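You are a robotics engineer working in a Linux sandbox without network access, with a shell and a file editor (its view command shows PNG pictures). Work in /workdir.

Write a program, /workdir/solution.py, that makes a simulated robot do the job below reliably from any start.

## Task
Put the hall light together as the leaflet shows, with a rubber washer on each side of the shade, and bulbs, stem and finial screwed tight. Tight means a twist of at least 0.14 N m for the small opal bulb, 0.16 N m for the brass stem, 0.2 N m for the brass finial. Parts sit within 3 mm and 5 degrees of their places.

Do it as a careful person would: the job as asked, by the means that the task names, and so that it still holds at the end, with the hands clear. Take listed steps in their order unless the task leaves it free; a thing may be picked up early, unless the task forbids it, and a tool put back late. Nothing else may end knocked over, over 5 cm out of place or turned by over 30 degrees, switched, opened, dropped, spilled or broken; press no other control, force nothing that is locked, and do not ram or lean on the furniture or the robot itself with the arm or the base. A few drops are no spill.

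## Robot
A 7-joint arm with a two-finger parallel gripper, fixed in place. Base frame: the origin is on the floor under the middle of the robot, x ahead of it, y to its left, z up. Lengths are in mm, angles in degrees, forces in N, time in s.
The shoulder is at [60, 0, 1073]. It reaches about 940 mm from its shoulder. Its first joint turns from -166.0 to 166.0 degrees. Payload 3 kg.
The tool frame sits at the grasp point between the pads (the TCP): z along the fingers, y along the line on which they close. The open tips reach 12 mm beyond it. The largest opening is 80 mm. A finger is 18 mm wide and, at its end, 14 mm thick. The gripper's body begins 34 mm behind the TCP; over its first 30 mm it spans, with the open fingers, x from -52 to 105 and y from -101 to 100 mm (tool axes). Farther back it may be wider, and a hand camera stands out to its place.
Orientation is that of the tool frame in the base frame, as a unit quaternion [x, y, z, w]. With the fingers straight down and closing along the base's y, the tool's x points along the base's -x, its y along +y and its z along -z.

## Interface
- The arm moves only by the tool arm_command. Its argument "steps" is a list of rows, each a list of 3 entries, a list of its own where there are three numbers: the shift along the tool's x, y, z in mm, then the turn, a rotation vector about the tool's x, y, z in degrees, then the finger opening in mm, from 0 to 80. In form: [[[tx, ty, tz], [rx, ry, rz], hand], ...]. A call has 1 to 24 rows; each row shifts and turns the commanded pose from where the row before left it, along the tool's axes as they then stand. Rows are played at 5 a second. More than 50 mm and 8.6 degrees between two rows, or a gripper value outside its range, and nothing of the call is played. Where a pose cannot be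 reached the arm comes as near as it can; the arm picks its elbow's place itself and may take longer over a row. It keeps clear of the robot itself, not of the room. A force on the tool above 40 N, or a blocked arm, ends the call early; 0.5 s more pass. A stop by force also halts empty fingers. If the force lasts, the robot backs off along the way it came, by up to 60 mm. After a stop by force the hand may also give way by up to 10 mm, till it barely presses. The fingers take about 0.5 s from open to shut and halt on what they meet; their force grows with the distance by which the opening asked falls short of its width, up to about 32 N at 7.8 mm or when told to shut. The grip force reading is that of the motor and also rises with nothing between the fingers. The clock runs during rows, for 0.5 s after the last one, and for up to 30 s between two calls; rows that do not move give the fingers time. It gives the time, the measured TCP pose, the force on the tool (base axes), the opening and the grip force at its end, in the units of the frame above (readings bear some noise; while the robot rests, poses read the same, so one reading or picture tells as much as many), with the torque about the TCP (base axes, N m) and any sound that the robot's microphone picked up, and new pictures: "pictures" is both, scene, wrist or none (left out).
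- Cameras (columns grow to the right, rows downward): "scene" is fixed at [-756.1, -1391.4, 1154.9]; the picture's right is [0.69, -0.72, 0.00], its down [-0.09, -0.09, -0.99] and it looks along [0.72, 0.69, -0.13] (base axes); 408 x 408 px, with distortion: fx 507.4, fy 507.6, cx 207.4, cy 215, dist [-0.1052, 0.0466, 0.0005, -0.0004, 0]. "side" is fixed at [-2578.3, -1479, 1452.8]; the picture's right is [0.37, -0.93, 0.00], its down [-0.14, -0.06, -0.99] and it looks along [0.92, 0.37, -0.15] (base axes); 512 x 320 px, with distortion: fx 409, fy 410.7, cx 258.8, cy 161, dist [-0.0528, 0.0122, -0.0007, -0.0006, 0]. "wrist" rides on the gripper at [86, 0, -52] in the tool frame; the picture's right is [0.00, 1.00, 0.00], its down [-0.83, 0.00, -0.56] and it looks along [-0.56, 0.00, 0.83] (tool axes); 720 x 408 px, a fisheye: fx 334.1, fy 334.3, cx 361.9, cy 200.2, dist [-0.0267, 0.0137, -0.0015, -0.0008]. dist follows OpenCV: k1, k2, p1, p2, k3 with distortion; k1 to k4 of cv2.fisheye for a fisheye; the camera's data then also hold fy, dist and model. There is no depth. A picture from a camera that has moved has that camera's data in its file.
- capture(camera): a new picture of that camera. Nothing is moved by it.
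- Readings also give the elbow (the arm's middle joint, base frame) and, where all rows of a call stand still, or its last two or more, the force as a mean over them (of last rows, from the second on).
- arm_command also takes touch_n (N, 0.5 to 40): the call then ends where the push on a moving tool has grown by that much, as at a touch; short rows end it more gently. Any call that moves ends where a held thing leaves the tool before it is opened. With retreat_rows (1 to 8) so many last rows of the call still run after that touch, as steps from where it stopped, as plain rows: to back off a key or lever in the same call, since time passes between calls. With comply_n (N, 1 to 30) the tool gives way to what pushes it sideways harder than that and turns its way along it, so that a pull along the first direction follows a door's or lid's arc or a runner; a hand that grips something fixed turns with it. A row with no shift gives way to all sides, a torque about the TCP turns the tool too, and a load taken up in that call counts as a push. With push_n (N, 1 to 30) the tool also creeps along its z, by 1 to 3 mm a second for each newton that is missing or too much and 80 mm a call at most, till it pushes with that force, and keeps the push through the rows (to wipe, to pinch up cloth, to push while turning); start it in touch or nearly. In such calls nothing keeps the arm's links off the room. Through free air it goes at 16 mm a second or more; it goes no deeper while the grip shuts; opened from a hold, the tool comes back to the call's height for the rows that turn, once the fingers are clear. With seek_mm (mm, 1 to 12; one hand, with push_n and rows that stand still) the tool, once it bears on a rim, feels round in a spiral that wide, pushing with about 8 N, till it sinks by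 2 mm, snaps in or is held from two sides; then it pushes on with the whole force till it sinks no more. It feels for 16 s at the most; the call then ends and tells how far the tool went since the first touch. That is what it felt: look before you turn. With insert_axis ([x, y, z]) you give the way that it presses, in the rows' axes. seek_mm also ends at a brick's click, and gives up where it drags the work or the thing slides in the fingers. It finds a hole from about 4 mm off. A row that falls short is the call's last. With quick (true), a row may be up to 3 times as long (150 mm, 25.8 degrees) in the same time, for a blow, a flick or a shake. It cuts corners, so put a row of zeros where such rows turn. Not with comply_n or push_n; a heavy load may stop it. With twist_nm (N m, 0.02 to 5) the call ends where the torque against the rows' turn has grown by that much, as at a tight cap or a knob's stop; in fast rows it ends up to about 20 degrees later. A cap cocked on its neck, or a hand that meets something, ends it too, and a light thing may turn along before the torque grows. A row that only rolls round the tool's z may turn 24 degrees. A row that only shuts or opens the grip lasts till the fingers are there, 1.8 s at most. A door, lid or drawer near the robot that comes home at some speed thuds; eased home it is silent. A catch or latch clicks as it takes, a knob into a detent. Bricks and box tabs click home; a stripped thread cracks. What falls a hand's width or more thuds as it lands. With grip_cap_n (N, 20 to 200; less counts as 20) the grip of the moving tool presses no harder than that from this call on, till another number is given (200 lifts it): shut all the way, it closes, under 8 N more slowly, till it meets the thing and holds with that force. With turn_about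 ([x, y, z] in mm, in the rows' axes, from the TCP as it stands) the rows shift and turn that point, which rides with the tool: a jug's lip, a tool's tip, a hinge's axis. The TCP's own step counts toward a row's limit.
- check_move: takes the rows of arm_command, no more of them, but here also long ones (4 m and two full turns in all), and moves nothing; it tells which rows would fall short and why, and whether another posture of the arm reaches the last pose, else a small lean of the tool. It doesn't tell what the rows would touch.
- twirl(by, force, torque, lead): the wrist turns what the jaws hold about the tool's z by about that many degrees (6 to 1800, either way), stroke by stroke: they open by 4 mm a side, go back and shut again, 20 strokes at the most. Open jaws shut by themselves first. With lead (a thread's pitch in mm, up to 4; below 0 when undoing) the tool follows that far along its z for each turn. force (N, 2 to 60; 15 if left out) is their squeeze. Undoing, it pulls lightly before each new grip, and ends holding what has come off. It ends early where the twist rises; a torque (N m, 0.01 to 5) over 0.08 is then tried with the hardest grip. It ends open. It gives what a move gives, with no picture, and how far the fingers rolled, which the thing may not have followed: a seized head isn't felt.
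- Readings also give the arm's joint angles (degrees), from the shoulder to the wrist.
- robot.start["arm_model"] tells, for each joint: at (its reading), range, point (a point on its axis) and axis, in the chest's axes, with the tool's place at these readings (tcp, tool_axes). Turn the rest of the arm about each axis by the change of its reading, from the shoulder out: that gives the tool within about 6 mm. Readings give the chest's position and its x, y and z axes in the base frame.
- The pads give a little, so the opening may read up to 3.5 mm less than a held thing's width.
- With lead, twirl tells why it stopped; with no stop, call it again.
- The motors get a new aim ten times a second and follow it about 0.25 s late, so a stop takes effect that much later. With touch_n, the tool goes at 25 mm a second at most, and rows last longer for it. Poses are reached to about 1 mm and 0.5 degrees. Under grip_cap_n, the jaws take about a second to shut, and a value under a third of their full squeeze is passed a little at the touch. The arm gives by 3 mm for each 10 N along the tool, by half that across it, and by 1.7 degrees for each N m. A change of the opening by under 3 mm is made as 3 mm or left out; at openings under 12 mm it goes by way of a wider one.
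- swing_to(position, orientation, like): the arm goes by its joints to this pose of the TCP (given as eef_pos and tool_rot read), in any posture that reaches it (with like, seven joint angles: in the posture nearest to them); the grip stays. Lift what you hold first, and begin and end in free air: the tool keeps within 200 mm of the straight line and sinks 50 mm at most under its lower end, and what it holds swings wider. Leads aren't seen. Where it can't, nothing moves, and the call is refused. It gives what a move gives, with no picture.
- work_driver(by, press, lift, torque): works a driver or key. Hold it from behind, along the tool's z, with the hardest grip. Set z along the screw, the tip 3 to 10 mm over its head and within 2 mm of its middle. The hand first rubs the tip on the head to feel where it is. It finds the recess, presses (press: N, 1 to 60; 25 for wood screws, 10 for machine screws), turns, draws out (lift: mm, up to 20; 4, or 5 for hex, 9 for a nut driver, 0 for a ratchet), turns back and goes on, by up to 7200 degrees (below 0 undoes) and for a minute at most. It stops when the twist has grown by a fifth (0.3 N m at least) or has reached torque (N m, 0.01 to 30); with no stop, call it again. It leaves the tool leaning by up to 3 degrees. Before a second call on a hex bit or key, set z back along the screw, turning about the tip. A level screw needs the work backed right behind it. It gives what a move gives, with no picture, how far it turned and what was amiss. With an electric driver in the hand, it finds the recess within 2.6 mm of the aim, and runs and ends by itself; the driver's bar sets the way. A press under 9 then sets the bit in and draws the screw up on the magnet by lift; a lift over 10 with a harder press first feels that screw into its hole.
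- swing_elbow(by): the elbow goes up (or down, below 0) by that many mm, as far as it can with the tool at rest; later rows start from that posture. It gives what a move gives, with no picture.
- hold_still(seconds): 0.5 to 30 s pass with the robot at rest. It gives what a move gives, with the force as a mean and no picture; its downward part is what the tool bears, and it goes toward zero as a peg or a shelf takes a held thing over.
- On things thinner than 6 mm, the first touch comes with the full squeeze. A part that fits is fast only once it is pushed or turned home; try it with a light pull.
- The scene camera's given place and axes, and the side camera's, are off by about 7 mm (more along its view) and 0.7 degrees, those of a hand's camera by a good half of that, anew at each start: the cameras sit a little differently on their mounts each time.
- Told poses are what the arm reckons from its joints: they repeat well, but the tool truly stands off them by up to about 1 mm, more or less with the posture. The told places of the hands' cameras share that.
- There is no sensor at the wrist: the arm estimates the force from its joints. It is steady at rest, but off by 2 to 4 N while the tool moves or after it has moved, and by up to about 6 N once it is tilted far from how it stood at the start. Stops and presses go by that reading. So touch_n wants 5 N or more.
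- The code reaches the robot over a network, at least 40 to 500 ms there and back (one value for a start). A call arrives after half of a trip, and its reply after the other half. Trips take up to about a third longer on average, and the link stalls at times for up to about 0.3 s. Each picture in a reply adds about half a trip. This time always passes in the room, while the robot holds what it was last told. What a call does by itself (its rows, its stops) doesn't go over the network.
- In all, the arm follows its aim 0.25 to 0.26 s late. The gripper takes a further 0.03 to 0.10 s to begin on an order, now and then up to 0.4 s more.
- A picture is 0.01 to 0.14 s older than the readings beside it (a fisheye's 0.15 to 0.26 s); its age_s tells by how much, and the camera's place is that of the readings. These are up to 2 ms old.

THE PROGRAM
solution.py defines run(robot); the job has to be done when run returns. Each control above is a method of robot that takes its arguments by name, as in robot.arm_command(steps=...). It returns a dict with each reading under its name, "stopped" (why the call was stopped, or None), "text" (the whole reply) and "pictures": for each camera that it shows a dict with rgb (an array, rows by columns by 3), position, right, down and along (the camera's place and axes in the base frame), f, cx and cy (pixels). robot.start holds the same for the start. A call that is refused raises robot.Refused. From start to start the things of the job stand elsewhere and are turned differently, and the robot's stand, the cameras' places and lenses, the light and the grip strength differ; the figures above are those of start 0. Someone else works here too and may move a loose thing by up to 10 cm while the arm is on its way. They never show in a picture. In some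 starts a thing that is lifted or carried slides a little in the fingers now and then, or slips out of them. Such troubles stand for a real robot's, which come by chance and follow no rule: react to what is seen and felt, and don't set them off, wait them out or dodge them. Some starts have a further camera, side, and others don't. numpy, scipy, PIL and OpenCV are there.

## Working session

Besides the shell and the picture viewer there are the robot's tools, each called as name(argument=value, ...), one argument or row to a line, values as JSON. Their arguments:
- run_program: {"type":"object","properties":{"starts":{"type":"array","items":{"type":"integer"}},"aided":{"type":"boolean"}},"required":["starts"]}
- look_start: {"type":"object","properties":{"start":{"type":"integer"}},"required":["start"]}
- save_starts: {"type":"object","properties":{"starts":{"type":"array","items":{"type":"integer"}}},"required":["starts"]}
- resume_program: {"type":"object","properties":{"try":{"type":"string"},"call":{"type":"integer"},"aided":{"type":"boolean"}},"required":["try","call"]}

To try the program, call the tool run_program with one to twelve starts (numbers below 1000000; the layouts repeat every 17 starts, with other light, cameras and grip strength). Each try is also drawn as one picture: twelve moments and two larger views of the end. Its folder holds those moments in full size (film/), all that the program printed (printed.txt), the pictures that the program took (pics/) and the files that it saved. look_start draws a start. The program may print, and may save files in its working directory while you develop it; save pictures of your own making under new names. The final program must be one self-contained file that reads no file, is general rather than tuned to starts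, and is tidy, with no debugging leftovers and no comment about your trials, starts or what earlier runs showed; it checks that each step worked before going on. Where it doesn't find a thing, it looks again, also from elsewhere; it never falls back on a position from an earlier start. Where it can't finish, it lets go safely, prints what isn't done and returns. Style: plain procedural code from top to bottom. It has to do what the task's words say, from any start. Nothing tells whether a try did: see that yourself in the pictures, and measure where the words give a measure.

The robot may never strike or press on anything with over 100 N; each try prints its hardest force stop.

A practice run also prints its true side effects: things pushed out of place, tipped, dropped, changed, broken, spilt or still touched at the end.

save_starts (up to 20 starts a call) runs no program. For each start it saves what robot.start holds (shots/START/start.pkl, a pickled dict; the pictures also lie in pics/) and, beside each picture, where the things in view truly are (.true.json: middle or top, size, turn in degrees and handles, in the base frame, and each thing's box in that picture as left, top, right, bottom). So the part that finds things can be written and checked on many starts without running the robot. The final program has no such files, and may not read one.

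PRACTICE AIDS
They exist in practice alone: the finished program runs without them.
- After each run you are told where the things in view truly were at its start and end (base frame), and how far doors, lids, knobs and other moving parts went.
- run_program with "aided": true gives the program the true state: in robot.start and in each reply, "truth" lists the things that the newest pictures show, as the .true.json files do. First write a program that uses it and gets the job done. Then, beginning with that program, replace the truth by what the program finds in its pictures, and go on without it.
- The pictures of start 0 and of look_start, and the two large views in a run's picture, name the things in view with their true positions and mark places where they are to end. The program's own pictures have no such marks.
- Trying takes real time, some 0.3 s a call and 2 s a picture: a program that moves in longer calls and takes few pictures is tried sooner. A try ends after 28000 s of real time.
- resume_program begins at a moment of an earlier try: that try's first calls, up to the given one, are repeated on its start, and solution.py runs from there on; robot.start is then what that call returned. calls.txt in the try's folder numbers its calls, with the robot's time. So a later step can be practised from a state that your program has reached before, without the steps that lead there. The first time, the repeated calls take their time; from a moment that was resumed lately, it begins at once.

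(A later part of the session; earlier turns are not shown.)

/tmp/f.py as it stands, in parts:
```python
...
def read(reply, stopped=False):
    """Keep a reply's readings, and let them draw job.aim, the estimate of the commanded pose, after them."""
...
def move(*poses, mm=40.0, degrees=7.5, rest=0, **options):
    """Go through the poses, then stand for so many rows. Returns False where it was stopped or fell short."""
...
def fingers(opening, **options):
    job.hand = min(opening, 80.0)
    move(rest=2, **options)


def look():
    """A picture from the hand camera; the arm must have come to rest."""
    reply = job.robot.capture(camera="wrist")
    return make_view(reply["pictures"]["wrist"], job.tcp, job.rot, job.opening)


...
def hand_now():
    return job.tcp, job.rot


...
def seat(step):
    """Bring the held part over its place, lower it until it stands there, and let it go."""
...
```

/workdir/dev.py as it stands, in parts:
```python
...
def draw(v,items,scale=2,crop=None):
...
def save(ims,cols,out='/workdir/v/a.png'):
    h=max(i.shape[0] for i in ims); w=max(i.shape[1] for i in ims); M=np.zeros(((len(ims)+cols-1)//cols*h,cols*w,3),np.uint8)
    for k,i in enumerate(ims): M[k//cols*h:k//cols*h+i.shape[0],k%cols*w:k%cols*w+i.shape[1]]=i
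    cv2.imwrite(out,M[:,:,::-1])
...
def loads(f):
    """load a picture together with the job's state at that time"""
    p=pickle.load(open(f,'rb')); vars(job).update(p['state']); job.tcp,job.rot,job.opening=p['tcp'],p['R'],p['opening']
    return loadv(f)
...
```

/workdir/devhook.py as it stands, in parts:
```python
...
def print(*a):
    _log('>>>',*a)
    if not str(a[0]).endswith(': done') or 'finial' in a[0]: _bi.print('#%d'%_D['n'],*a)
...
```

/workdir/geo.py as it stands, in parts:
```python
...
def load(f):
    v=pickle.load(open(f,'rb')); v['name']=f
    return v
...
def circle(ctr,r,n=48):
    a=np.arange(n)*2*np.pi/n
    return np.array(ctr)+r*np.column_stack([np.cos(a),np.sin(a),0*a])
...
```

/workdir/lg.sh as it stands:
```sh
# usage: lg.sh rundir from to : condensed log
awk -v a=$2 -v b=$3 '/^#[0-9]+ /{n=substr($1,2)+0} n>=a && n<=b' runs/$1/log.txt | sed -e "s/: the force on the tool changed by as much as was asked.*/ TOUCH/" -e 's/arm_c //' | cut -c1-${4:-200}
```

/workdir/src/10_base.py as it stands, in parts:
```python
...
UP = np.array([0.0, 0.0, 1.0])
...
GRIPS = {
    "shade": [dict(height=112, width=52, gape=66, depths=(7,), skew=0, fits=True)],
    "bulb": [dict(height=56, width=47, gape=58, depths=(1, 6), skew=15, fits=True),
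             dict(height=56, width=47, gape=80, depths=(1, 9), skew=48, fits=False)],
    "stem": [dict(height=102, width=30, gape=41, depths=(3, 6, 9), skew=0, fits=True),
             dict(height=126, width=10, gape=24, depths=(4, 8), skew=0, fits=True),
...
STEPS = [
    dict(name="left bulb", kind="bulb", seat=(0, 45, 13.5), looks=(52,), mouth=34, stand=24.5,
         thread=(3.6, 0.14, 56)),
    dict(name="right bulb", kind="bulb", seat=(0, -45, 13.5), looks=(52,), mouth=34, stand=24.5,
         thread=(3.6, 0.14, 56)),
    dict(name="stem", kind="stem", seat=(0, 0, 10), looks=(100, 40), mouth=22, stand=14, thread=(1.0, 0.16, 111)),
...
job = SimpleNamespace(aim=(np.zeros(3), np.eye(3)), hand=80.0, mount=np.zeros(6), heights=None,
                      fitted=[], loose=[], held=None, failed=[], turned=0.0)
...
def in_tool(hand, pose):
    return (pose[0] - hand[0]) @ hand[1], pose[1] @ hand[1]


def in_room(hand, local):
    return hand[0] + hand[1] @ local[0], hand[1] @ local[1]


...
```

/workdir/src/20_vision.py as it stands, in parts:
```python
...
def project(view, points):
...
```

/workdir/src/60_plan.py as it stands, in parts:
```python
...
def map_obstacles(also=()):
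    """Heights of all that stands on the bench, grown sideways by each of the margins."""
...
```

View /workdir/runs/027_start200/film.png

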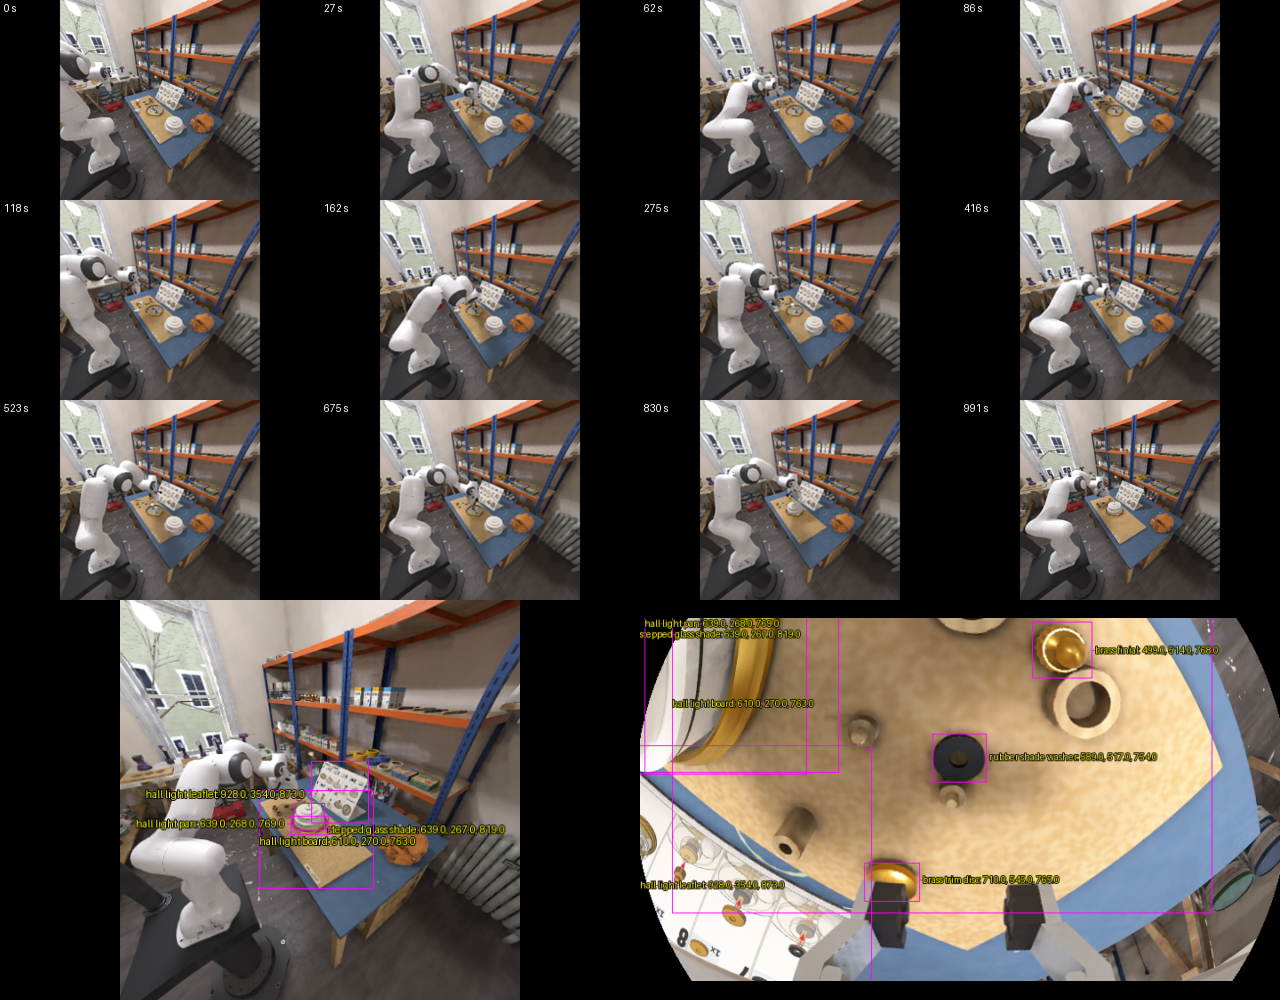

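```bash
cd /workdir && sh lg.sh 027_start208 124 140 150; echo ...; sh lg.sh 027_start208 220 232 150; echo; sh lg.sh 027_start201 231 240 170; grep -E "find_parts finial" runs/027_start201/log.txt
```

```text
#124 516s 24 h 0.0 [540.0, 218.3, 932.8] tilt 0 F [-0.8, -0.3, 0.4] op 30.4 J [23, 8, 2, 131, -1, 41, -114] 
#125 517s 2 h 0.0 [540.0, 218.5, 932.7] tilt 0 F [-1.3, 1.1, 0.1] op 30.4 J [23, 8, 2, 131, -1, 41, -115] 
#126 picture 
    sight_held slide -1.7 ax [ -0.8   0.9 -57.3] q 0.78
    follow_held local mid [-0.4  0.   9.1] ax [ -0.    0.  -57.3] washer [539.7 218.7 923.6] t0
    fit_pan [540.4 218.9 752.6] yaw 0.0 q 0.55
#127 519s 6 6 h 0.0 [541.0, 218.4, 918.3] tilt 0 F [-1.3, 0.4, 0.8] op 30.4 J [23, 10, 2, 131, -1, 39, -115] 
    lower False foot [  0.3  -0.3 154.7]
#128 520s 16 6 h 0.0 [541.2, 218.2, 913.3] tilt 0 F [-1.3, 0.1, 0.3] op 30.0 J [23, 10, 2, 131, -1, 39, -115] ['stopped in row 5 TOUCH
    lower True foot [  0.5  -0.4 149.7]
#129 522s 4 h 0.0 [540.5, 218.5, 922.2] tilt 0 F [0.5, 0.1, 1.1] op 30.0 J [23, 9, 2, 131, -1, 40, -115] 
#130 picture 
    sight_held slide 0.0 ax [ -0.    0.  -57.3] q 0.23
    follow_held local mid [-0.4  0.   9.1] ax [ -0.    0.  -57.3] washer [540.2 218.7 913.1] t0
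#131 523s 3 6 h 0.0 [540.8, 218.7, 918.6] tilt 0 F [0.3, -0.6, 0.0] op 30.0 J [23, 10, 2, 131, -1, 39, -115] 
    lower False foot [  0.1   0.  155. ]
#132 525s 16 6 h 0.0 [540.4, 218.2, 911.2] tilt 0 F [-1.8, -0.2, 0.5] op 30.0 J [22, 10, 2, 132, -1, 38, -115] ['stopped in row 5 TOUCH
    lower True foot [ -0.3  -0.4 147.6]
#133 526s 5 h 0.0 [540.5, 219.0, 921.7] tilt 0 F [-1.2, -0.8, 0.7] op 30.0 J [22, 9, 2, 131, -1, 40, -115] 
#134 picture 
    sight_held slide 0.0 ax [ -0.    0.  -57.3] q 0.15
    follow_held local mid [-0.4  0.   9.1] ax [ -0.    0.  -57.3] washer [540.2 219.2 912.6] t0
#135 528s 3 6 h 0.0 [542.1, 217.6, 919.5] tilt 0 F [-0.5, -0.1, 0.2] op 30.0 J [22, 10, 2, 131, -1, 39, -115] 
    lower False foot [  1.4  -1.1 155.9]
#136 529s 16 6 h 0.0 [542.3, 217.8, 912.4] tilt 0 F [0.0, -1.0, -1.2] op 29.7 J [22, 10, 2, 131, -1, 38, -115] ['stopped in row 6 TOUCH
    lower True foot [  1.6  -0.8 148.8]
#137 531s 4 h 0.0 [542.3, 217.7, 921.3] tilt 0 F [-0.5, 0.1, -1.6] op 29.7 J [22, 9, 2, 131, -1, 40, -115] 
#138 picture 
    sight_held slide 0.0 ax [ -0.    0.  -57.3] q 0.26
    follow_held local mid [-0.4  0.   9.1] ax [ -0.    0.  -57.3] washer [542.  217.9 912.2] t0
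#139 532s 3 6 h 0.0 [539.4, 219.0, 919.2] tilt 0 F [-1.2, -0.4, -0.7] op 29.7 J [22, 9, 2, 132, -1, 39, -115] 
    lower False foot [ -1.3   0.3 155.6]
#140 534s 16 6 h 0.0 [539.3, 220.2, 913.8] tilt 0 F [-0.3, -1.6, -0.1] op 29.7 J [22, 10, 2, 132, -1, 38, -114] ['stopped in row 5 TOUCH
    lower True foot [ -1.4   1.6 150.2]
...
#220 627s 16 6 h 0.0 [541.1, 221.7, 914.3] tilt 0 F [-1.9, -0.3, 1.7] op 29.0 J [18, 10, 6, 131, -2, 39, -114] ['stopped in row 5 TOUCH
    lower True foot [  0.4   3.1 149.2]
#221 628s 4 h 0.0 [541.1, 221.9, 922.7] tilt 0 F [-1.0, -1.4, -1.9] op 29.0 J [18, 9, 6, 131, -1, 40, -114] 
#222 picture 
    sight_held slide -0.5 ax [  0.3   0.6 -57.3] q 0.27
    follow_held local mid [-0.4  0.  10.6] ax [ -0.    0.  -57.3] washer [540.7 222.2 912.1] t0
#223 629s 4 6 h 0.0 [545.1, 215.0, 920.7] tilt 0 F [-1.0, 0.1, -0.3] op 29.0 J [18, 10, 6, 131, -1, 40, -115] 
    lower False foot [  4.4  -3.6 155.6]
#224 631s 16 6 h 0.0 [544.3, 216.1, 911.4] tilt 0 F [-0.8, -0.9, 0.9] op 29.0 J [18, 11, 6, 131, -2, 38, -115] ['stopped in row 6 TOUCH
    lower True foot [  3.6  -2.5 146.3]
#225 633s 5 h 0.0 [544.2, 216.1, 922.9] tilt 0 F [0.2, 0.2, -0.5] op 29.0 J [18, 9, 6, 131, -1, 40, -115] 
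#226 picture 
    sight_held slide -0.1 ax [  0.6   0.2 -57.3] q 0.30
    follow_held local mid [-0.4  0.  10.6] ax [ -0.    0.  -57.3] washer [543.8 216.4 912.3] t0
#227 634s 5 6 h 0.0 [536.6, 221.4, 920.9] tilt 0 F [-0.7, -0.9, 1.3] op 29.0 J [18, 9, 7, 132, -1, 39, -114] 
    lower False foot [ -4.1   2.8 155.8]
#228 636s 16 6 h 0.0 [537.3, 222.2, 915.3] tilt 0 F [-1.1, -2.3, -0.8] op 29.0 J [18, 10, 7, 132, -2, 38, -114] ['stopped in row 5 TOUCH
    lower True foot [ -3.4   3.6 150.2]
#229 638s 4 h 0.0 [537.2, 222.4, 922.6] tilt 0 F [-0.7, -1.6, -0.1] op 29.0 J [18, 9, 7, 132, -1, 40, -114] 
#230 picture 
    sight_held slide -0.5 ax [ -0.1   0.2 -57.3] q 0.37
    follow_held local mid [-0.4  0.  10.6] ax [ -0.    0.  -57.3] washer [536.8 222.7 912. ] t0
>>> lower washer: the lower washer does not go into its place
#231 642s 16 h 0.0 [484.1, 368.0, 784.4] tilt 0 F [-0.6, 0.7, 0.3] op 29.0 J [34, 31, 7, 123, -8, 26, -33] 
#232 645s 9 6 h 0.0 [484.3, 369.4, 765.8] tilt 0 F [-1.2, 1.9, 1.1] op 29.0 J [34, 34, 6, 122, -9, 25, -33] ['stopped in row 9 TOUCH
    lower True foot [-56.  150.9   0.7]

#231 767s 20 h 80.0 [822.9, 81.2, 829.0] tilt 0 F [-0.9, 0.6, 1.3] op 79.9 J [19, 60, -21, 64, 21, 59, -18] 
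#232 picture 
    find_parts finial [818.9  79.8 766.5] t3
    plan_grasp [819.4  79.8 766.6] tilt 0 grip (6, 38) fits True
#233 771s 7 h 38.0 [819.3, 79.7, 811.0] tilt 0 F [-1.0, 1.3, 0.5] op 38.2 J [20, 61, -22, 65, 23, 58, -4] 
#234 picture 
#235 775s 16 8 h 38.0 [820.0, 79.9, 767.6] tilt 0 F [-1.0, -0.3, 0.7] op 38.2 J [19, 66, -21, 63, 24, 55, -4] 
    lower False 
#236 777s 2 h 0.0 [820.0, 80.0, 767.4] tilt 0 F [-0.6, 0.3, 0.9] op 26.0 J [19, 66, -21, 63, 24, 55, -4] 
    pick local mid [ 0.3  0.  10.6] ax [  0.    0.  -57.3] finial [819.7  80.  766.8] t0
#237 778s 17 h 0.0 [819.5, 80.2, 874.9] tilt 0 F [-0.8, -0.8, 1.0] op 0.0 J [22, 56, -25, 66, 23, 63, -4] ['stopped in row 3: the held thing left the tool; the commanded 
>>> finial: the arm was stopped on its way (stopped in row 3: the held thing left the tool; the commanded pose is now the measured one)
#238 780s 2 h 38.0 [819.6, 80.3, 874.8] tilt 0 F [0.1, 1.4, 0.7] op 38.1 J [22, 56, -25, 66, 23, 63, -4] 
#239 781s 3 h 38.0 [819.3, 80.4, 919.6] tilt 0 F [-2.0, 0.3, 0.8] op 38.1 J [22, 52, -25, 66, 22, 66, -3] 
#240 783s swing h  [819.4, 80.1, 919.8] tilt 0 F [-1.5, -0.2, -0.7] op 38.1 J [6, 49, 0, 66, 0, 65, 6] 
    find_parts finial [819.5  80.  769.7] t1
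    find_parts finial [819.2  80.3 769.7] t1
    find_parts finial [818.9  79.8 766.5] t3
    find_parts finial [ 405.6 -661.6  755.4] t104
    find_parts finial [ 405.6 -668.1  752. ] t107
    find_parts finial [ 406.  -668.4  752.1] t107
    find_parts finial [ 407.3 -666.5  753.1] t109
    find_parts finial [ 422.  -675.4  754.8] t118
    find_parts finial [ 408.8 -668.4  752.8] t114
```

```bash
cd /workdir && cat > t27.py <<'EOF'
from dev import *
d=sys.argv[1]; ims=[]
for n in sys.argv[2:]:
    v=loads('runs/%s/p%03d.pkl'%(d,int(n)))
    ims.append(draw(v,[(job.held.kind,in_room(hand_now(),job.held.local))],2,(400,330)))
save(ims,3)
EOF
python3 t27.py 027_start208 126 130 134 138 170 230; grep -h -B2 "left the tool" runs/027_*/log.txt | grep -v ">>>" | cut -c1-135
```

```text
#39 88s arm_c 2 h 0.0 [540.7, 586.2, 776.1] tilt 45 F [-1.1, -0.9, -1.6] op 46.1 J [48, 56, -3, 81, 73, 42, 65] 
    pick local mid [-0.4  0.   0.7] ax [-31.1   5.4 -47.8] bulb [535.1 601.1 772. ] t78
#40 90s arm_c 24 h 0.0 [564.7, 519.6, 830.1] tilt 42 F [0.8, 0.0, -0.8] op 0.0 J [44, 44, -4, 94, 70, 40, 27] ['stopped in row 7: the h
--
#116 422s arm_c 2 h 0.0 [664.6, 462.7, 765.6] tilt 10 F [-0.3, 0.6, 2.9] op 9.0 J [36, 58, 2, 78, -5, 34, 11] 
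    pick local mid [-56.6   0.    9.5] ax [-57.2   0.    4. ] stem [687.7 475.8 762.9] t84
#117 425s arm_c 13 h 0.0 [627.3, 437.0, 841.0] tilt 9 F [1.1, 1.1, -1.1] op 0.0 J [33, 42, 5, 95, -6, 34, 2] ['heard: thud', 'stopped i
--
#153 514s arm_c 2 h 0.0 [531.8, 624.6, 768.3] tilt 45 F [1.9, 1.9, 1.4] op 28.7 J [54, 68, 11, 61, -67, 61, -64] 
    pick local mid [-0.1  0.   3.3] ax [-35.9   0.  -44.7] stem [563.2 614.1 762.7] t84
#154 516s arm_c 23 h 0.0 [533.0, 623.7, 877.6] tilt 45 F [1.5, 0.4, 1.3] op 0.0 J [51, 56, 15, 68, -66, 66, -68] ['stopped in row 4: th
--
#103 373s arm_c 2 h 0.0 [430.7, -25.5, 762.3] tilt 10 F [-0.6, 0.1, -0.3] op 28.7 J [-34, 21, 23, 151, -60, 21, -114] 
    pick local mid [-0.1  0.   8.4] ax [-57.1   0.    5.2] stem [459.4 -36.6 756.8] t95
#104 376s arm_c 14 h 0.0 [542.1, 0.6, 821.4] tilt 3 F [-0.8, -0.7, 0.6] op 0.0 J [-38, 22, 35, 137, -29, 30, -117] ['stopped in row 6: 
--
#236 777s arm_c 2 h 0.0 [820.0, 80.0, 767.4] tilt 0 F [-0.6, 0.3, 0.9] op 26.0 J [19, 66, -21, 63, 24, 55, -4] 
    pick local mid [ 0.3  0.  10.6] ax [  0.    0.  -57.3] finial [819.7  80.  766.8] t0
#237 778s arm_c 17 h 0.0 [819.5, 80.2, 874.9] tilt 0 F [-0.8, -0.8, 1.0] op 0.0 J [22, 56, -25, 66, 23, 63, -4] ['stopped in row 3: the
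```

View /workdir/v/a.png

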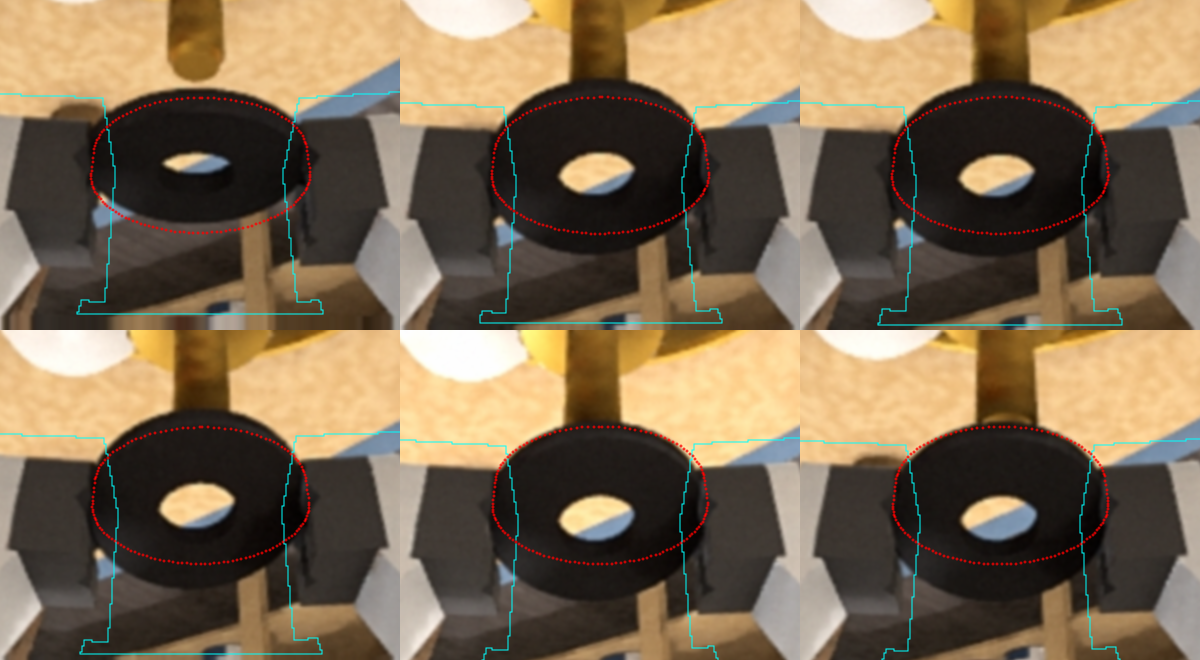

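```bash
cd /workdir && cat > solution.py <<'EOF'
import numpy as np, pickle
def run(robot):
    def go(rows,**k):
        r=robot.arm_command(steps=rows,**k)
        t=[(x['centre'],x['tilt']) for x in r.get('truth') or [] if 'washer' in x['name'] and x['centre'][1]>450]
        print(r['eef_pos'],'F',r['wrist_force'],'op',r['opening'],'g',r['grasp_force'],(r['stopped'] or '')[:40],t)
        return r
    Z=[0,0,0]
    go([[[0,0,1],Z,43]]*6,touch_n=6)
    go([[[0,0,-0.7],Z,43],[Z,Z,43]],pictures='wrist')
    for o in (33,30,27,24,0):
        go([[Z,Z,o]]*3)
    go([[Z,Z,0]]*2,pictures='wrist')
    go([[[0,0,-5],Z,0]]*6+[[Z,Z,0]]*2,pictures='wrist')
    go([[Z,Z,0]]*10,pictures='wrist')
    go([[[0,0,2],Z,0]]*18,touch_n=6)
    go([[Z,Z,43]]*2,pictures='wrist')
    go([[[0,0,-0.7],Z,43],[Z,Z,43]])
    go([[Z,Z,0]]*4,grip_cap_n=20)
    go([[[0,0,-5],Z,0]]*6+[[Z,Z,0]]*2,pictures='wrist')
EOF
```

```text
(no output)
```

resume_program(
  try="027_start200",
  call=273,
  aided=true,
)

```text
start 200: the program ran to its end; ended at 903 s after 15 calls; force stops 0; side effects: hl washer1 is still touched; picture: runs/028_start200/film.png
truly, at the start (base frame, mm): rubber shade washer middle [610.0, 460.0, 762.0], turned -90.0 degrees; stepped glass shade middle [661.0, -76.0, 811.0], turned 29.0 degrees; rubber shade washer middle [610.0, 530.0, 762.0], turned -90.0 degrees; brass trim disc middle [710.0, 545.0, 765.0], turned -90.0 degrees; small opal bulb middle [446.0, 381.0, 770.0], turned -163.0 degrees; small opal bulb middle [533.0, 603.0, 772.0], turned 153.0 degrees; brass stem middle [688.0, 477.0, 764.0], turned -81.0 degrees; brass finial middle [499.0, 514.0, 768.0], turned -128.0 degrees
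truly, at the end (base frame, mm): rubber shade washer middle [639.0, 268.0, 872.0], turned -73.0 degrees; stepped glass shade middle [639.0, 267.0, 819.0], turned 29.0 degrees; rubber shade washer middle [587.0, 519.0, 784.0], turned -57.0 degrees; brass trim disc middle [710.0, 545.0, 765.0], turned -90.0 degrees; small opal bulb middle [640.0, 223.0, 804.0], turned -41.0 degrees; small opal bulb middle [639.0, 313.0, 804.0], turned -53.0 degrees; brass stem middle [639.0, 268.0, 833.0], turned -103.0 degrees; brass finial middle [499.0, 514.0, 768.0], turned -128.0 degrees; hall light board middle [610.0, 270.0, 763.0], turned -90.0 degrees; hall light pan middle [639.0, 268.0, 769.0], turned -89.0 degrees; white move-in carton left bottom flap middle [755.0, 725.0, 600.0], turned to 0.0 degrees (shut 90.0, open 0.0); white move-in carton middle [840.0, 690.0, 594.0], turned -90.0 degrees; hall light leaflet middle [928.0, 354.0, 873.0], turned -86.0 degrees; white move-in carton left wall middle [840.0, 725.0, 600.0], turned to 2.0 degrees (shut 90.0, open 0.0); white move-in carton front top flap middle [929.0, 690.0, 594.0], turned to 0.0 degrees (shut 90.0, open 0.0); white move-in carton left top flap middle [925.0, 725.0, 600.0], turned to 0.0 degrees (shut 90.0, open 0.0)
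truly, parts that move: white move-in carton left bottom flap turns from 90 (shut) to 0 (open) degrees: 0 at the start, 0 to 0 on the way, 0 at the end; white move-in carton left wall turns from 90 (shut) to 0 (open) degrees: 2 at the start, 2 to 2 on the way, 2 at the end; white move-in carton front top flap turns from 90 (shut) to 0 (open) degrees: 0 at the start, 0 to 0 on the way, 0 at the end; white move-in carton left top flap turns from 90 (shut) to 0 (open) degrees: 0 at the start, 0 to 0 on the way, 0 at the end
[587.5, 520.0, 764.2] F [-0.3, 0.0, 1.3] op 42.6 g 0.2 stopped in row 5: the force on the tool  [([587.0, 519.0, 754.0], 180)]
[587.5, 520.0, 764.2] F [-0.2, 0.2, 1.0] op 42.6 g 0.0  [([587.0, 519.0, 754.0], 180)]
[587.7, 519.8, 764.5] F [-0.7, 0.3, 0.1] op 32.8 g 0.1  [([587.0, 519.0, 754.0], 180)]
[587.8, 519.8, 764.6] F [-0.7, 0.3, 0.1] op 29.6 g 0.0  [([587.0, 520.0, 754.0], 180)]
[587.7, 519.8, 764.6] F [-0.7, 0.4, 0.2] op 28.3 g 3.8  [([587.0, 520.0, 754.0], 180)]
[587.7, 519.9, 764.6] F [-0.7, 0.3, 0.2] op 27.0 g 9.2  [([587.0, 520.0, 754.0], 180)]
[587.7, 519.9, 764.7] F [-0.7, 0.2, 0.1] op 24.4 g 24.8  [([587.0, 520.0, 754.0], 180)]
[587.7, 519.9, 764.7] F [-0.7, 0.2, 0.1] op 24.4 g 24.6  [([587.0, 520.0, 754.0], 180)]
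[587.0, 519.5, 794.6] F [-0.1, 0.1, 0.0] op 24.4 g 23.9  [([587.0, 519.0, 784.0], 180)]
[587.0, 519.5, 794.5] F [-0.1, 0.1, 0.0] op 24.4 g 24.0  [([587.0, 519.0, 784.0], 180)]
[587.9, 519.4, 764.6] F [-0.1, 1.0, -0.4] op 24.4 g 25.0 stopped in row 18: the force on the tool [([587.0, 519.0, 754.0], 180)]
[587.9, 519.4, 764.6] F [0.0, 1.1, -0.6] op 43.4 g 0.1  [([587.0, 519.0, 754.0], 180)]
[587.9, 519.5, 764.6] F [0.0, 1.1, -0.5] op 43.4 g 0.1  [([587.0, 519.0, 754.0], 180)]
[588.0, 519.2, 765.4] F [-0.8, 0.9, -0.8] op 25.7 g 15.2  [([587.0, 519.0, 754.0], 180)]
[587.3, 519.5, 795.5] F [1.0, -1.1, -0.5] op 25.7 g 15.0  [([587.0, 519.0, 784.0], 180)]
```

```bash
cd /workdir && ls runs/028_start200/pics | tr '\n' ' '; python3 - <<'EOF'
import glob,cv2,numpy as np
fs=sorted(glob.glob('/workdir/runs/028_start200/pics/*wrist.png'))[-6:]
ims=[cv2.resize(cv2.imread(f)[215:365,260:460],None,fx=2,fy=2,interpolation=cv2.INTER_CUBIC) for f in fs]
cv2.imwrite('/workdir/v/a.png',np.vstack([np.hstack(ims[:3]),np.hstack(ims[3:])]))
EOF
sh lg.sh 027_start200 30 44 170
```

```text
315_wrist.json 315_wrist.png 321_wrist.json 321_wrist.png 322_wrist.json 322_wrist.png 323_wrist.json 323_wrist.png 325_wrist.json 325_wrist.png 328_wrist.json 328_wrist.png #30 picture 
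    find_parts shade [659.5 -76.5 811.2] t1
    find_parts bulb [533.7 600.7 774.3] t79; bulb [445.8 380.5 771.4] t74
    find_parts stem [687.8 475.6 763.4] t85
    find_parts disc [710.  543.5 764.6] t1
    find_parts finial [499.2 513.8 768.6] t1
    find_parts washer [610.  458.8 761.8] t2; washer [610.2 528.7 762.2] t2
=== step left bulb at call 30 real 52
#31 62s 14 h 80.0 [539.8, 589.5, 846.6] tilt 0 F [0.5, 1.1, -1.3] op 80.0 J [58, 55, -11, 68, 11, 58, -37] 
#32 picture 
#33 67s 20 h 80.0 [536.4, 584.9, 846.6] tilt 0 F [0.5, 1.5, -0.2] op 80.0 J [46, 53, 8, 71, -7, 56, -143] 
#34 picture 
    find_parts bulb [534.  600.6 772.1] t78
    plan_grasp [539.8 585.2 776.1] tilt 45 grip (56, 58) fits True
#35 77s 24 h 58.0 [538.1, 585.4, 842.7] tilt 28 F [-0.6, -0.9, -1.9] op 58.0 J [50, 48, -3, 85, 43, 40, -11] 
#36 82s 17 h 58.0 [539.6, 584.7, 820.6] tilt 45 F [0.5, 0.6, -2.7] op 58.0 J [48, 51, -3, 85, 71, 42, 67] 
#37 picture 
#38 86s 16 8 h 58.0 [540.9, 586.1, 776.0] tilt 45 F [-0.9, -0.8, -1.6] op 58.0 J [48, 56, -3, 81, 73, 42, 64] 
    lower False 
#39 88s 2 h 0.0 [540.7, 586.2, 776.1] tilt 45 F [-1.1, -0.9, -1.6] op 46.1 J [48, 56, -3, 81, 73, 42, 65] 
    pick local mid [-0.4  0.   0.7] ax [-31.1   5.4 -47.8] bulb [535.1 601.1 772. ] t78
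#40 90s 24 h 0.0 [564.7, 519.6, 830.1] tilt 42 F [0.8, 0.0, -0.8] op 0.0 J [44, 44, -4, 94, 70, 40, 27] ['stopped in row 7: the held thing left the tool; the commanded po
>>> left bulb: the arm was stopped on its way (stopped in row 7: the held thing left the tool; the commanded pose is now the measured one)
#41 92s 2 h 58.0 [564.9, 519.5, 830.2] tilt 42 F [1.1, 0.2, -1.2] op 58.1 J [44, 44, -4, 94, 70, 40, 27] 
#42 93s 3 h 58.0 [563.9, 519.9, 874.6] tilt 42 F [-1.1, 0.7, -2.2] op 58.1 J [45, 39, -5, 96, 67, 42, 31] 
#43 97s 10 h 80.0 [643.8, 312.3, 891.1] tilt 0 F [0.6, -0.2, -0.4] op 80.0 J [54, 36, -29, 100, 22, 50, 47] 
#44 picture 
```

View /workdir/v/a.png

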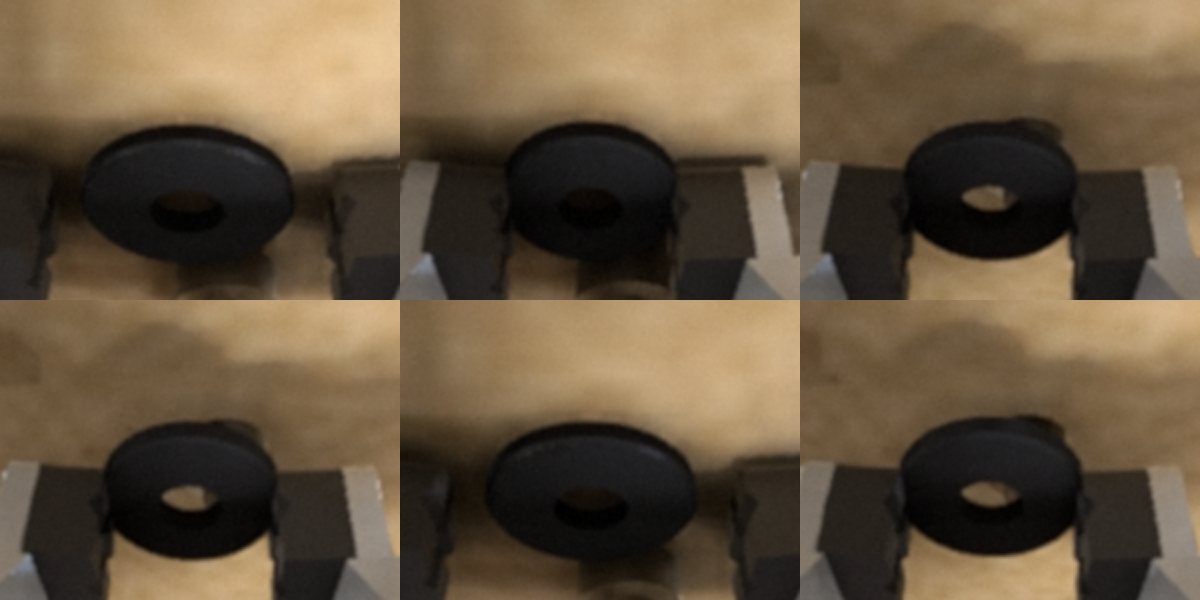

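```bash
cd /workdir && grep -h -B1 "pick local.*washer" runs/02[467]_*/log.txt | grep -o "op [0-9.]*" | sort | uniq -c | tr '\n' ' '; echo; grep -h -A3 "pick local.*washer" runs/02[467]_*/log.txt | grep -E "^#[0-9]+ [0-9]+s" | grep -o "op [0-9.]*" | sort | uniq -c | tr '\n' ' '
cat > mkres.py <<'EOF'
# mkres.py run picture exp.py : dev solution that restores the job's state at that picture and runs exp()
import sys,glob,pickle,base64
d,n,e=sys.argv[1:4]
st=pickle.load(open('runs/%s/p%03d.pkl'%(d,int(n)),'rb'))['state']
s0=pickle.load(open('shots/0/start.pkl','rb'))
blob=base64.b64encode(pickle.dumps((st,s0['arm_model'],s0['chest position']))).decode()
src=''.join(open(f).read() for f in sorted(glob.glob('src/[1-8]*.py')))+open('devhook.py').read()
open('solution.py','w').write(src+'''
import base64
def _run(robot):
    st,am,cp=_pk.loads(base64.b64decode(%r))
    vars(job).update({k:v for k,v in st.items()})
    job.fitted=STEPS[:len(job.fitted)]
    robot.start.setdefault('arm_model',am); robot.start.setdefault('chest position',cp)
    job.robot=robot; read(robot.start,True); map_obstacles()
    exp()
'''%blob+open(e).read())
EOF
cat > e1.py <<'EOF'
def exp():
    job.hand=43.0
    step=STEPS[5]
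    job.failed=[]
    for o in (27,0):
        fingers(o); move(rest=2)
        job.held=SimpleNamespace(kind='washer',grip=dict(GRIPS['washer'][0],width=28),local=in_tool(hand_now(),(np.array([587.4,519.3,751.5]),UP)),bias=0.0)
        job.held.local=job.held.local[0]*[1,0,1],job.held.local[1]
        break
    map_obstacles()
    global OFFSETS
    OFFSETS=OFFSETS[:4]
    try: seat(step)
    except RuntimeError as e: print(e)
    look()
EOF
python3 mkres.py 027_start200 272 e1.py
```

```text
      1 op 29.8       2 op 30.4       1 op 30.6       1 op 30.7       5 op 30.8      11 op 30.9      12 op 31.0       7 op 31.1       5 op 31.2 
      3 op 29.4       5 op 30.4       3 op 30.6       2 op 30.7       9 op 30.8      19 op 30.9      19 op 31.0      10 op 31.1      10 op 31.2       1 op 31.3 
```

resume_program(
  try="027_start200",
  call=273,
  aided=true,
)

```text
start 200: the program ran to its end; ended at 890 s after 9 calls; force stops 0; side effects: none; picture: runs/029_start200/film.png
truly, at the start (base frame, mm): rubber shade washer middle [610.0, 460.0, 762.0], turned -90.0 degrees; stepped glass shade middle [661.0, -76.0, 811.0], turned 29.0 degrees; rubber shade washer middle [610.0, 530.0, 762.0], turned -90.0 degrees; brass trim disc middle [710.0, 545.0, 765.0], turned -90.0 degrees; small opal bulb middle [446.0, 381.0, 770.0], turned -163.0 degrees; small opal bulb middle [533.0, 603.0, 772.0], turned 153.0 degrees; brass stem middle [688.0, 477.0, 764.0], turned -81.0 degrees; brass finial middle [499.0, 514.0, 768.0], turned -128.0 degrees
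truly, at the end (base frame, mm): stepped glass shade middle [639.0, 267.0, 819.0], turned 29.0 degrees; rubber shade washer middle [639.0, 268.0, 880.0], turned -67.0 degrees; brass trim disc middle [710.0, 545.0, 765.0], turned -90.0 degrees; brass stem middle [639.0, 268.0, 833.0], turned -103.0 degrees; brass finial middle [499.0, 514.0, 768.0], turned -128.0 degrees; hall light pan middle [639.0, 268.0, 769.0], turned -89.0 degrees; hall light board middle [610.0, 270.0, 763.0], turned -90.0 degrees; hall light leaflet middle [928.0, 354.0, 873.0], turned -86.0 degrees
truly, parts that move: white move-in carton left bottom flap turns from 90 (shut) to 0 (open) degrees: 0 at the start, 0 to 0 on the way, 0 at the end; white move-in carton left wall turns from 90 (shut) to 0 (open) degrees: 2 at the start, 2 to 2 on the way, 2 at the end; white move-in carton front top flap turns from 90 (shut) to 0 (open) degrees: 0 at the start, 0 to 0 on the way, 0 at the end; white move-in carton left top flap turns from 90 (shut) to 0 (open) degrees: 0 at the start, 0 to 0 on the way, 0 at the end
```

```bash
cd /workdir && cut -c1-170 runs/029_start200/log.txt; grep -B6 "pick local.*washer" runs/02[467]_*/log.txt | grep -E "op 29|op 30.[0-4]" | cut -c1-150;  grep -h "pick local.*washer" runs/02[467]_*/log.txt | awk '{print $0}' | grep -o "mid \[[^]]*\]" | tr '\n' ' '
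```

```text
#1 875s arm_c 2 h 27.0 [587.5, 519.5, 765.1] tilt 0 F [0.2, -0.2, 0.8] op 28.3 J [42, 58, 3, 74, -4, 48, 36] 
#2 876s arm_c 2 h 27.0 [587.5, 519.5, 765.1] tilt 0 F [0.2, -0.1, 0.9] op 28.3 J [42, 58, 3, 74, -4, 48, 36] 
#3 880s arm_c 14 h 27.0 [639.0, 266.7, 934.7] tilt 0 F [0.4, 2.3, -0.3] op 28.3 J [26, 24, -1, 107, 0, 49, 24] 
#4 picture shade [639, 267, 819] y29 t0; washer [639, 267, 924] y-67 t180; disc [710, 545, 765] y-90 t0; stem [639, 268, 833] y-103 t0; finial [499, 514, 768] y-128 t0; p
    sight_held slide 0.0 ax [ -1.9  -0.9 -57.3] q 0.79
    follow_held local mid [ 0.1  0.  11.6] ax [  0.    0.  -57.3] washer [638.9 266.7 923.1] t0 ERR [-0.1 -0.3 -0.9] t-180
    fit_pan [639.2 267.6 750.9] yaw 360.0 q 0.87
#5 883s arm_c 7 6 h 27.0 [640.1, 267.8, 919.4] tilt 0 F [0.0, 0.1, 1.1] op 28.3 J [26, 26, -1, 107, 0, 48, 24] 
    lower False foot [  0.8   0.2 154.9]
#6 887s arm_c 13 6 h 27.0 [638.8, 268.0, 890.5] tilt 0 F [-0.1, 0.4, 0.3] op 29.2 J [26, 28, -1, 107, 0, 44, 24] ['stopped in row 13: the force on the tool changed by as 
    lower True foot [ -0.5   0.4 126. ]
#7 888s arm_c 2 h 43.0 [638.8, 268.0, 890.5] tilt 0 F [0.2, 0.5, -0.6] op 43.3 J [26, 28, -1, 107, 0, 44, 24] 
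#8 890s arm_c 3 h 43.0 [638.9, 268.0, 935.3] tilt 0 F [0.9, 2.3, -0.7] op 43.3 J [26, 24, -1, 106, 0, 50, 25] 
#9 picture washer [639, 268, 880] y-67 t180
END real 32
runs/026_start109/log.txt-#178 658s arm_c 2 h 0.0 [246.9, 545.2, 768.9] tilt 0 F [-0.8, -5.2, -2.1] op 30.4 J [101, 40, -28, 118, 36, 32, 37] 
runs/026_start111/log.txt-#149 578s arm_c 2 h 0.0 [608.9, 580.9, 767.4] tilt 5 F [-0.1, 0.9, 1.6] op 30.4 J [38, 75, 21, 45, -28, 61, -113] 
runs/027_start206/log.txt-#167 655s arm_c 2 h 0.0 [656.9, 532.0, 767.8] tilt 25 F [0.9, 0.5, -1.0] op 29.8 J [42, 71, 9, 52, -40, 56, -84] 
mid [-0.7  0.   6.9] mid [0.6 0.  7.8] mid [-0.1  0.   6.9] mid [0.7 0.  6.9] mid [-0.3  0.   7.5] mid [0.3 0.  7.1] mid [0.3 0.  8.3] mid [-0.4  0.   7.8] mid [0.8 0.  7.5] mid [0.5 0.  8. ] mid [0.5 0.  7.6] mid [0.1 0.  7.8] mid [-0.8  0.   7.5] mid [0.6 0.  6.5] mid [-0.   0.   7.9] mid [-0.3  0.   6.4] mid [-0.3  0.   6.5] mid [0.2 0.  6.5] mid [-0.2  0.   7.2] mid [-0.5  0.   7.1] mid [0.2 0.  6.3] mid [0.1 0.  7.7] mid [-0.1  0.   7.3] mid [0.2 0.  6.8] mid [0.4 0.  7.1] mid [-0.2  0.   7.3] mid [-0.3  0.   7.7] mid [-0.3  0.   7.9] mid [-0.1  0.   5.9] mid [0.4 0.  7.1] mid [0.7 0.  6.1] mid [-0.6  0.   7.3] mid [-0.2  0.   7.5] mid [-0.2  0.   7.3] mid [0.  0.  6.9] mid [-0.5  0.   6.5] mid [-0.1  0.   7.8] mid [-0.3  0.   7.3] mid [-0.5  0.   6. ] mid [-0.8  0.   7.2] mid [-0.4  0.   7.6] mid [0.3 0.  7.1] mid [-0.2  0.   5.9] mid [1.1 0.  6.3] mid [0.7 0.  7.7] mid [1.2 0.  7.1] mid [0.3 0.  6.3] mid [0.  0.  6.4] mid [-0.2  0.   6.9] mid [0.1 0.  7.7] mid [0.6 0.  7. ] mid [-0.1  0.   6. ] mid [-0.1  0.   5.6] mid [0.2 0.  6.7] mid [0.1 0.  7.8] mid [0.8 0.  6.3] mid [0.7 0.  7.5] mid [-0.1  0.   7.2] mid [0.  0.  7.5] mid [0.2 0.  8.1] mid [0.2 0.  7.2] mid [0.  0.  7.2] mid [-0.5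  0.   7.4] mid [-0.4  0.   7.4] mid [0.1 0.  6.2] mid [0.2 0.  6.7] mid [0.2 0.  6.1] mid [-0.5  0.   6.2] mid [-0.8  0.   7.7] 
```

```bash
cd /workdir && sh lg.sh 027_start201 240 290 130 | grep -v -E "^#[0-9]+ [0-9]+s" | tr '\n' ' '; cat > t28.py <<'EOF'
from dev import *
d='runs/027_start201/'
views=[loads(d+'p%03d.pkl'%n) for n in (246,248,250,252,254)]
P=np.array([[869,89,752.],[406,-662,755]])
ims=[]
for v in views:
    im=v['rgb'].clip(0,255).astype(np.uint8).copy()
    for u in project(v,P): cv2.circle(im,tuple(int(x) for x in u),14,(255,0,0),1)
    ims.append(im)
save(ims,2)
EOF
python3 t28.py
```

```text
#242 picture  #244 picture      seen_at None q 0.21 ev 0.44 finial [ 537.4 -228.8  905.2] t0     fit_pan [ 537.4 -228.4  751.6] yaw 314.8 q 0.76 #247 picture  #249 picture  #251 picture  #253 picture  #255 picture      find_parts finial [ 405.6 -661.6  755.4] t104 #257 picture  #259 picture      find_parts  #261 picture  #263 picture  #265 picture  #267 picture  #269 picture      find_parts  #271 picture  #273 picture  #275 picture  #278 picture  #280 picture      find_parts finial [ 405.6 -668.1  752. ] t107 #282 picture  #285 picture      find_parts  >>> finial: the finial is nowhere to be seen #289 picture  Traceback (most recent call last):
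  File "/workdir/t28.py", line 3, in <module>
    views=[loads(d+'p%03d.pkl'%n) for n in (246,248,250,252,254)]
           ~~~~~^^^^^^^^^^^^^^^^^
  File "/workdir/dev.py", line 29, in loads
    p=pickle.load(open(f,'rb')); vars(job).update(p['state']); job.tcp,job.rot,job.opening=p['tcp'],p['R'],p['opening']
                  ~~~~^^^^^^^^
FileNotFoundError: [Errno 2] No such file or directory: 'runs/027_start201/p246.pkl'
```

View /workdir/v/a.png

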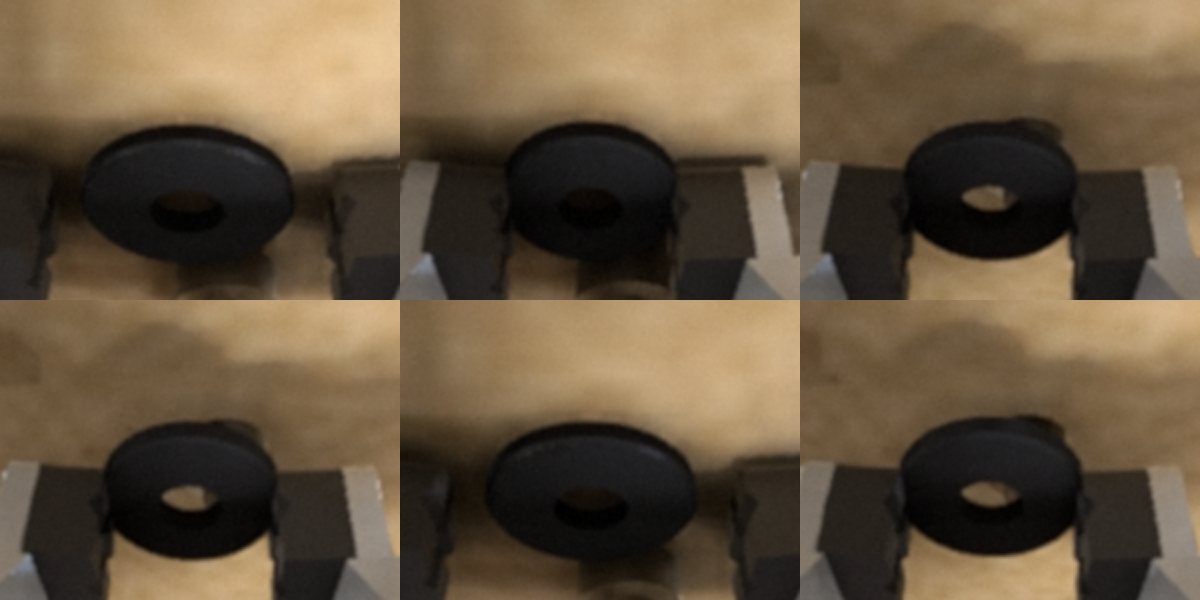

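```bash
cd /workdir && sed -i 's/(246,248,250,252,254)/(265,267,269,271,273,275,278,280)/' t28.py && sed -i 's/ims.append(im)/ims.append(cv2.resize(im,None,fx=.8,fy=.8,interpolation=cv2.INTER_AREA))/' t28.py && python3 t28.py
```

```text
(no output)
```

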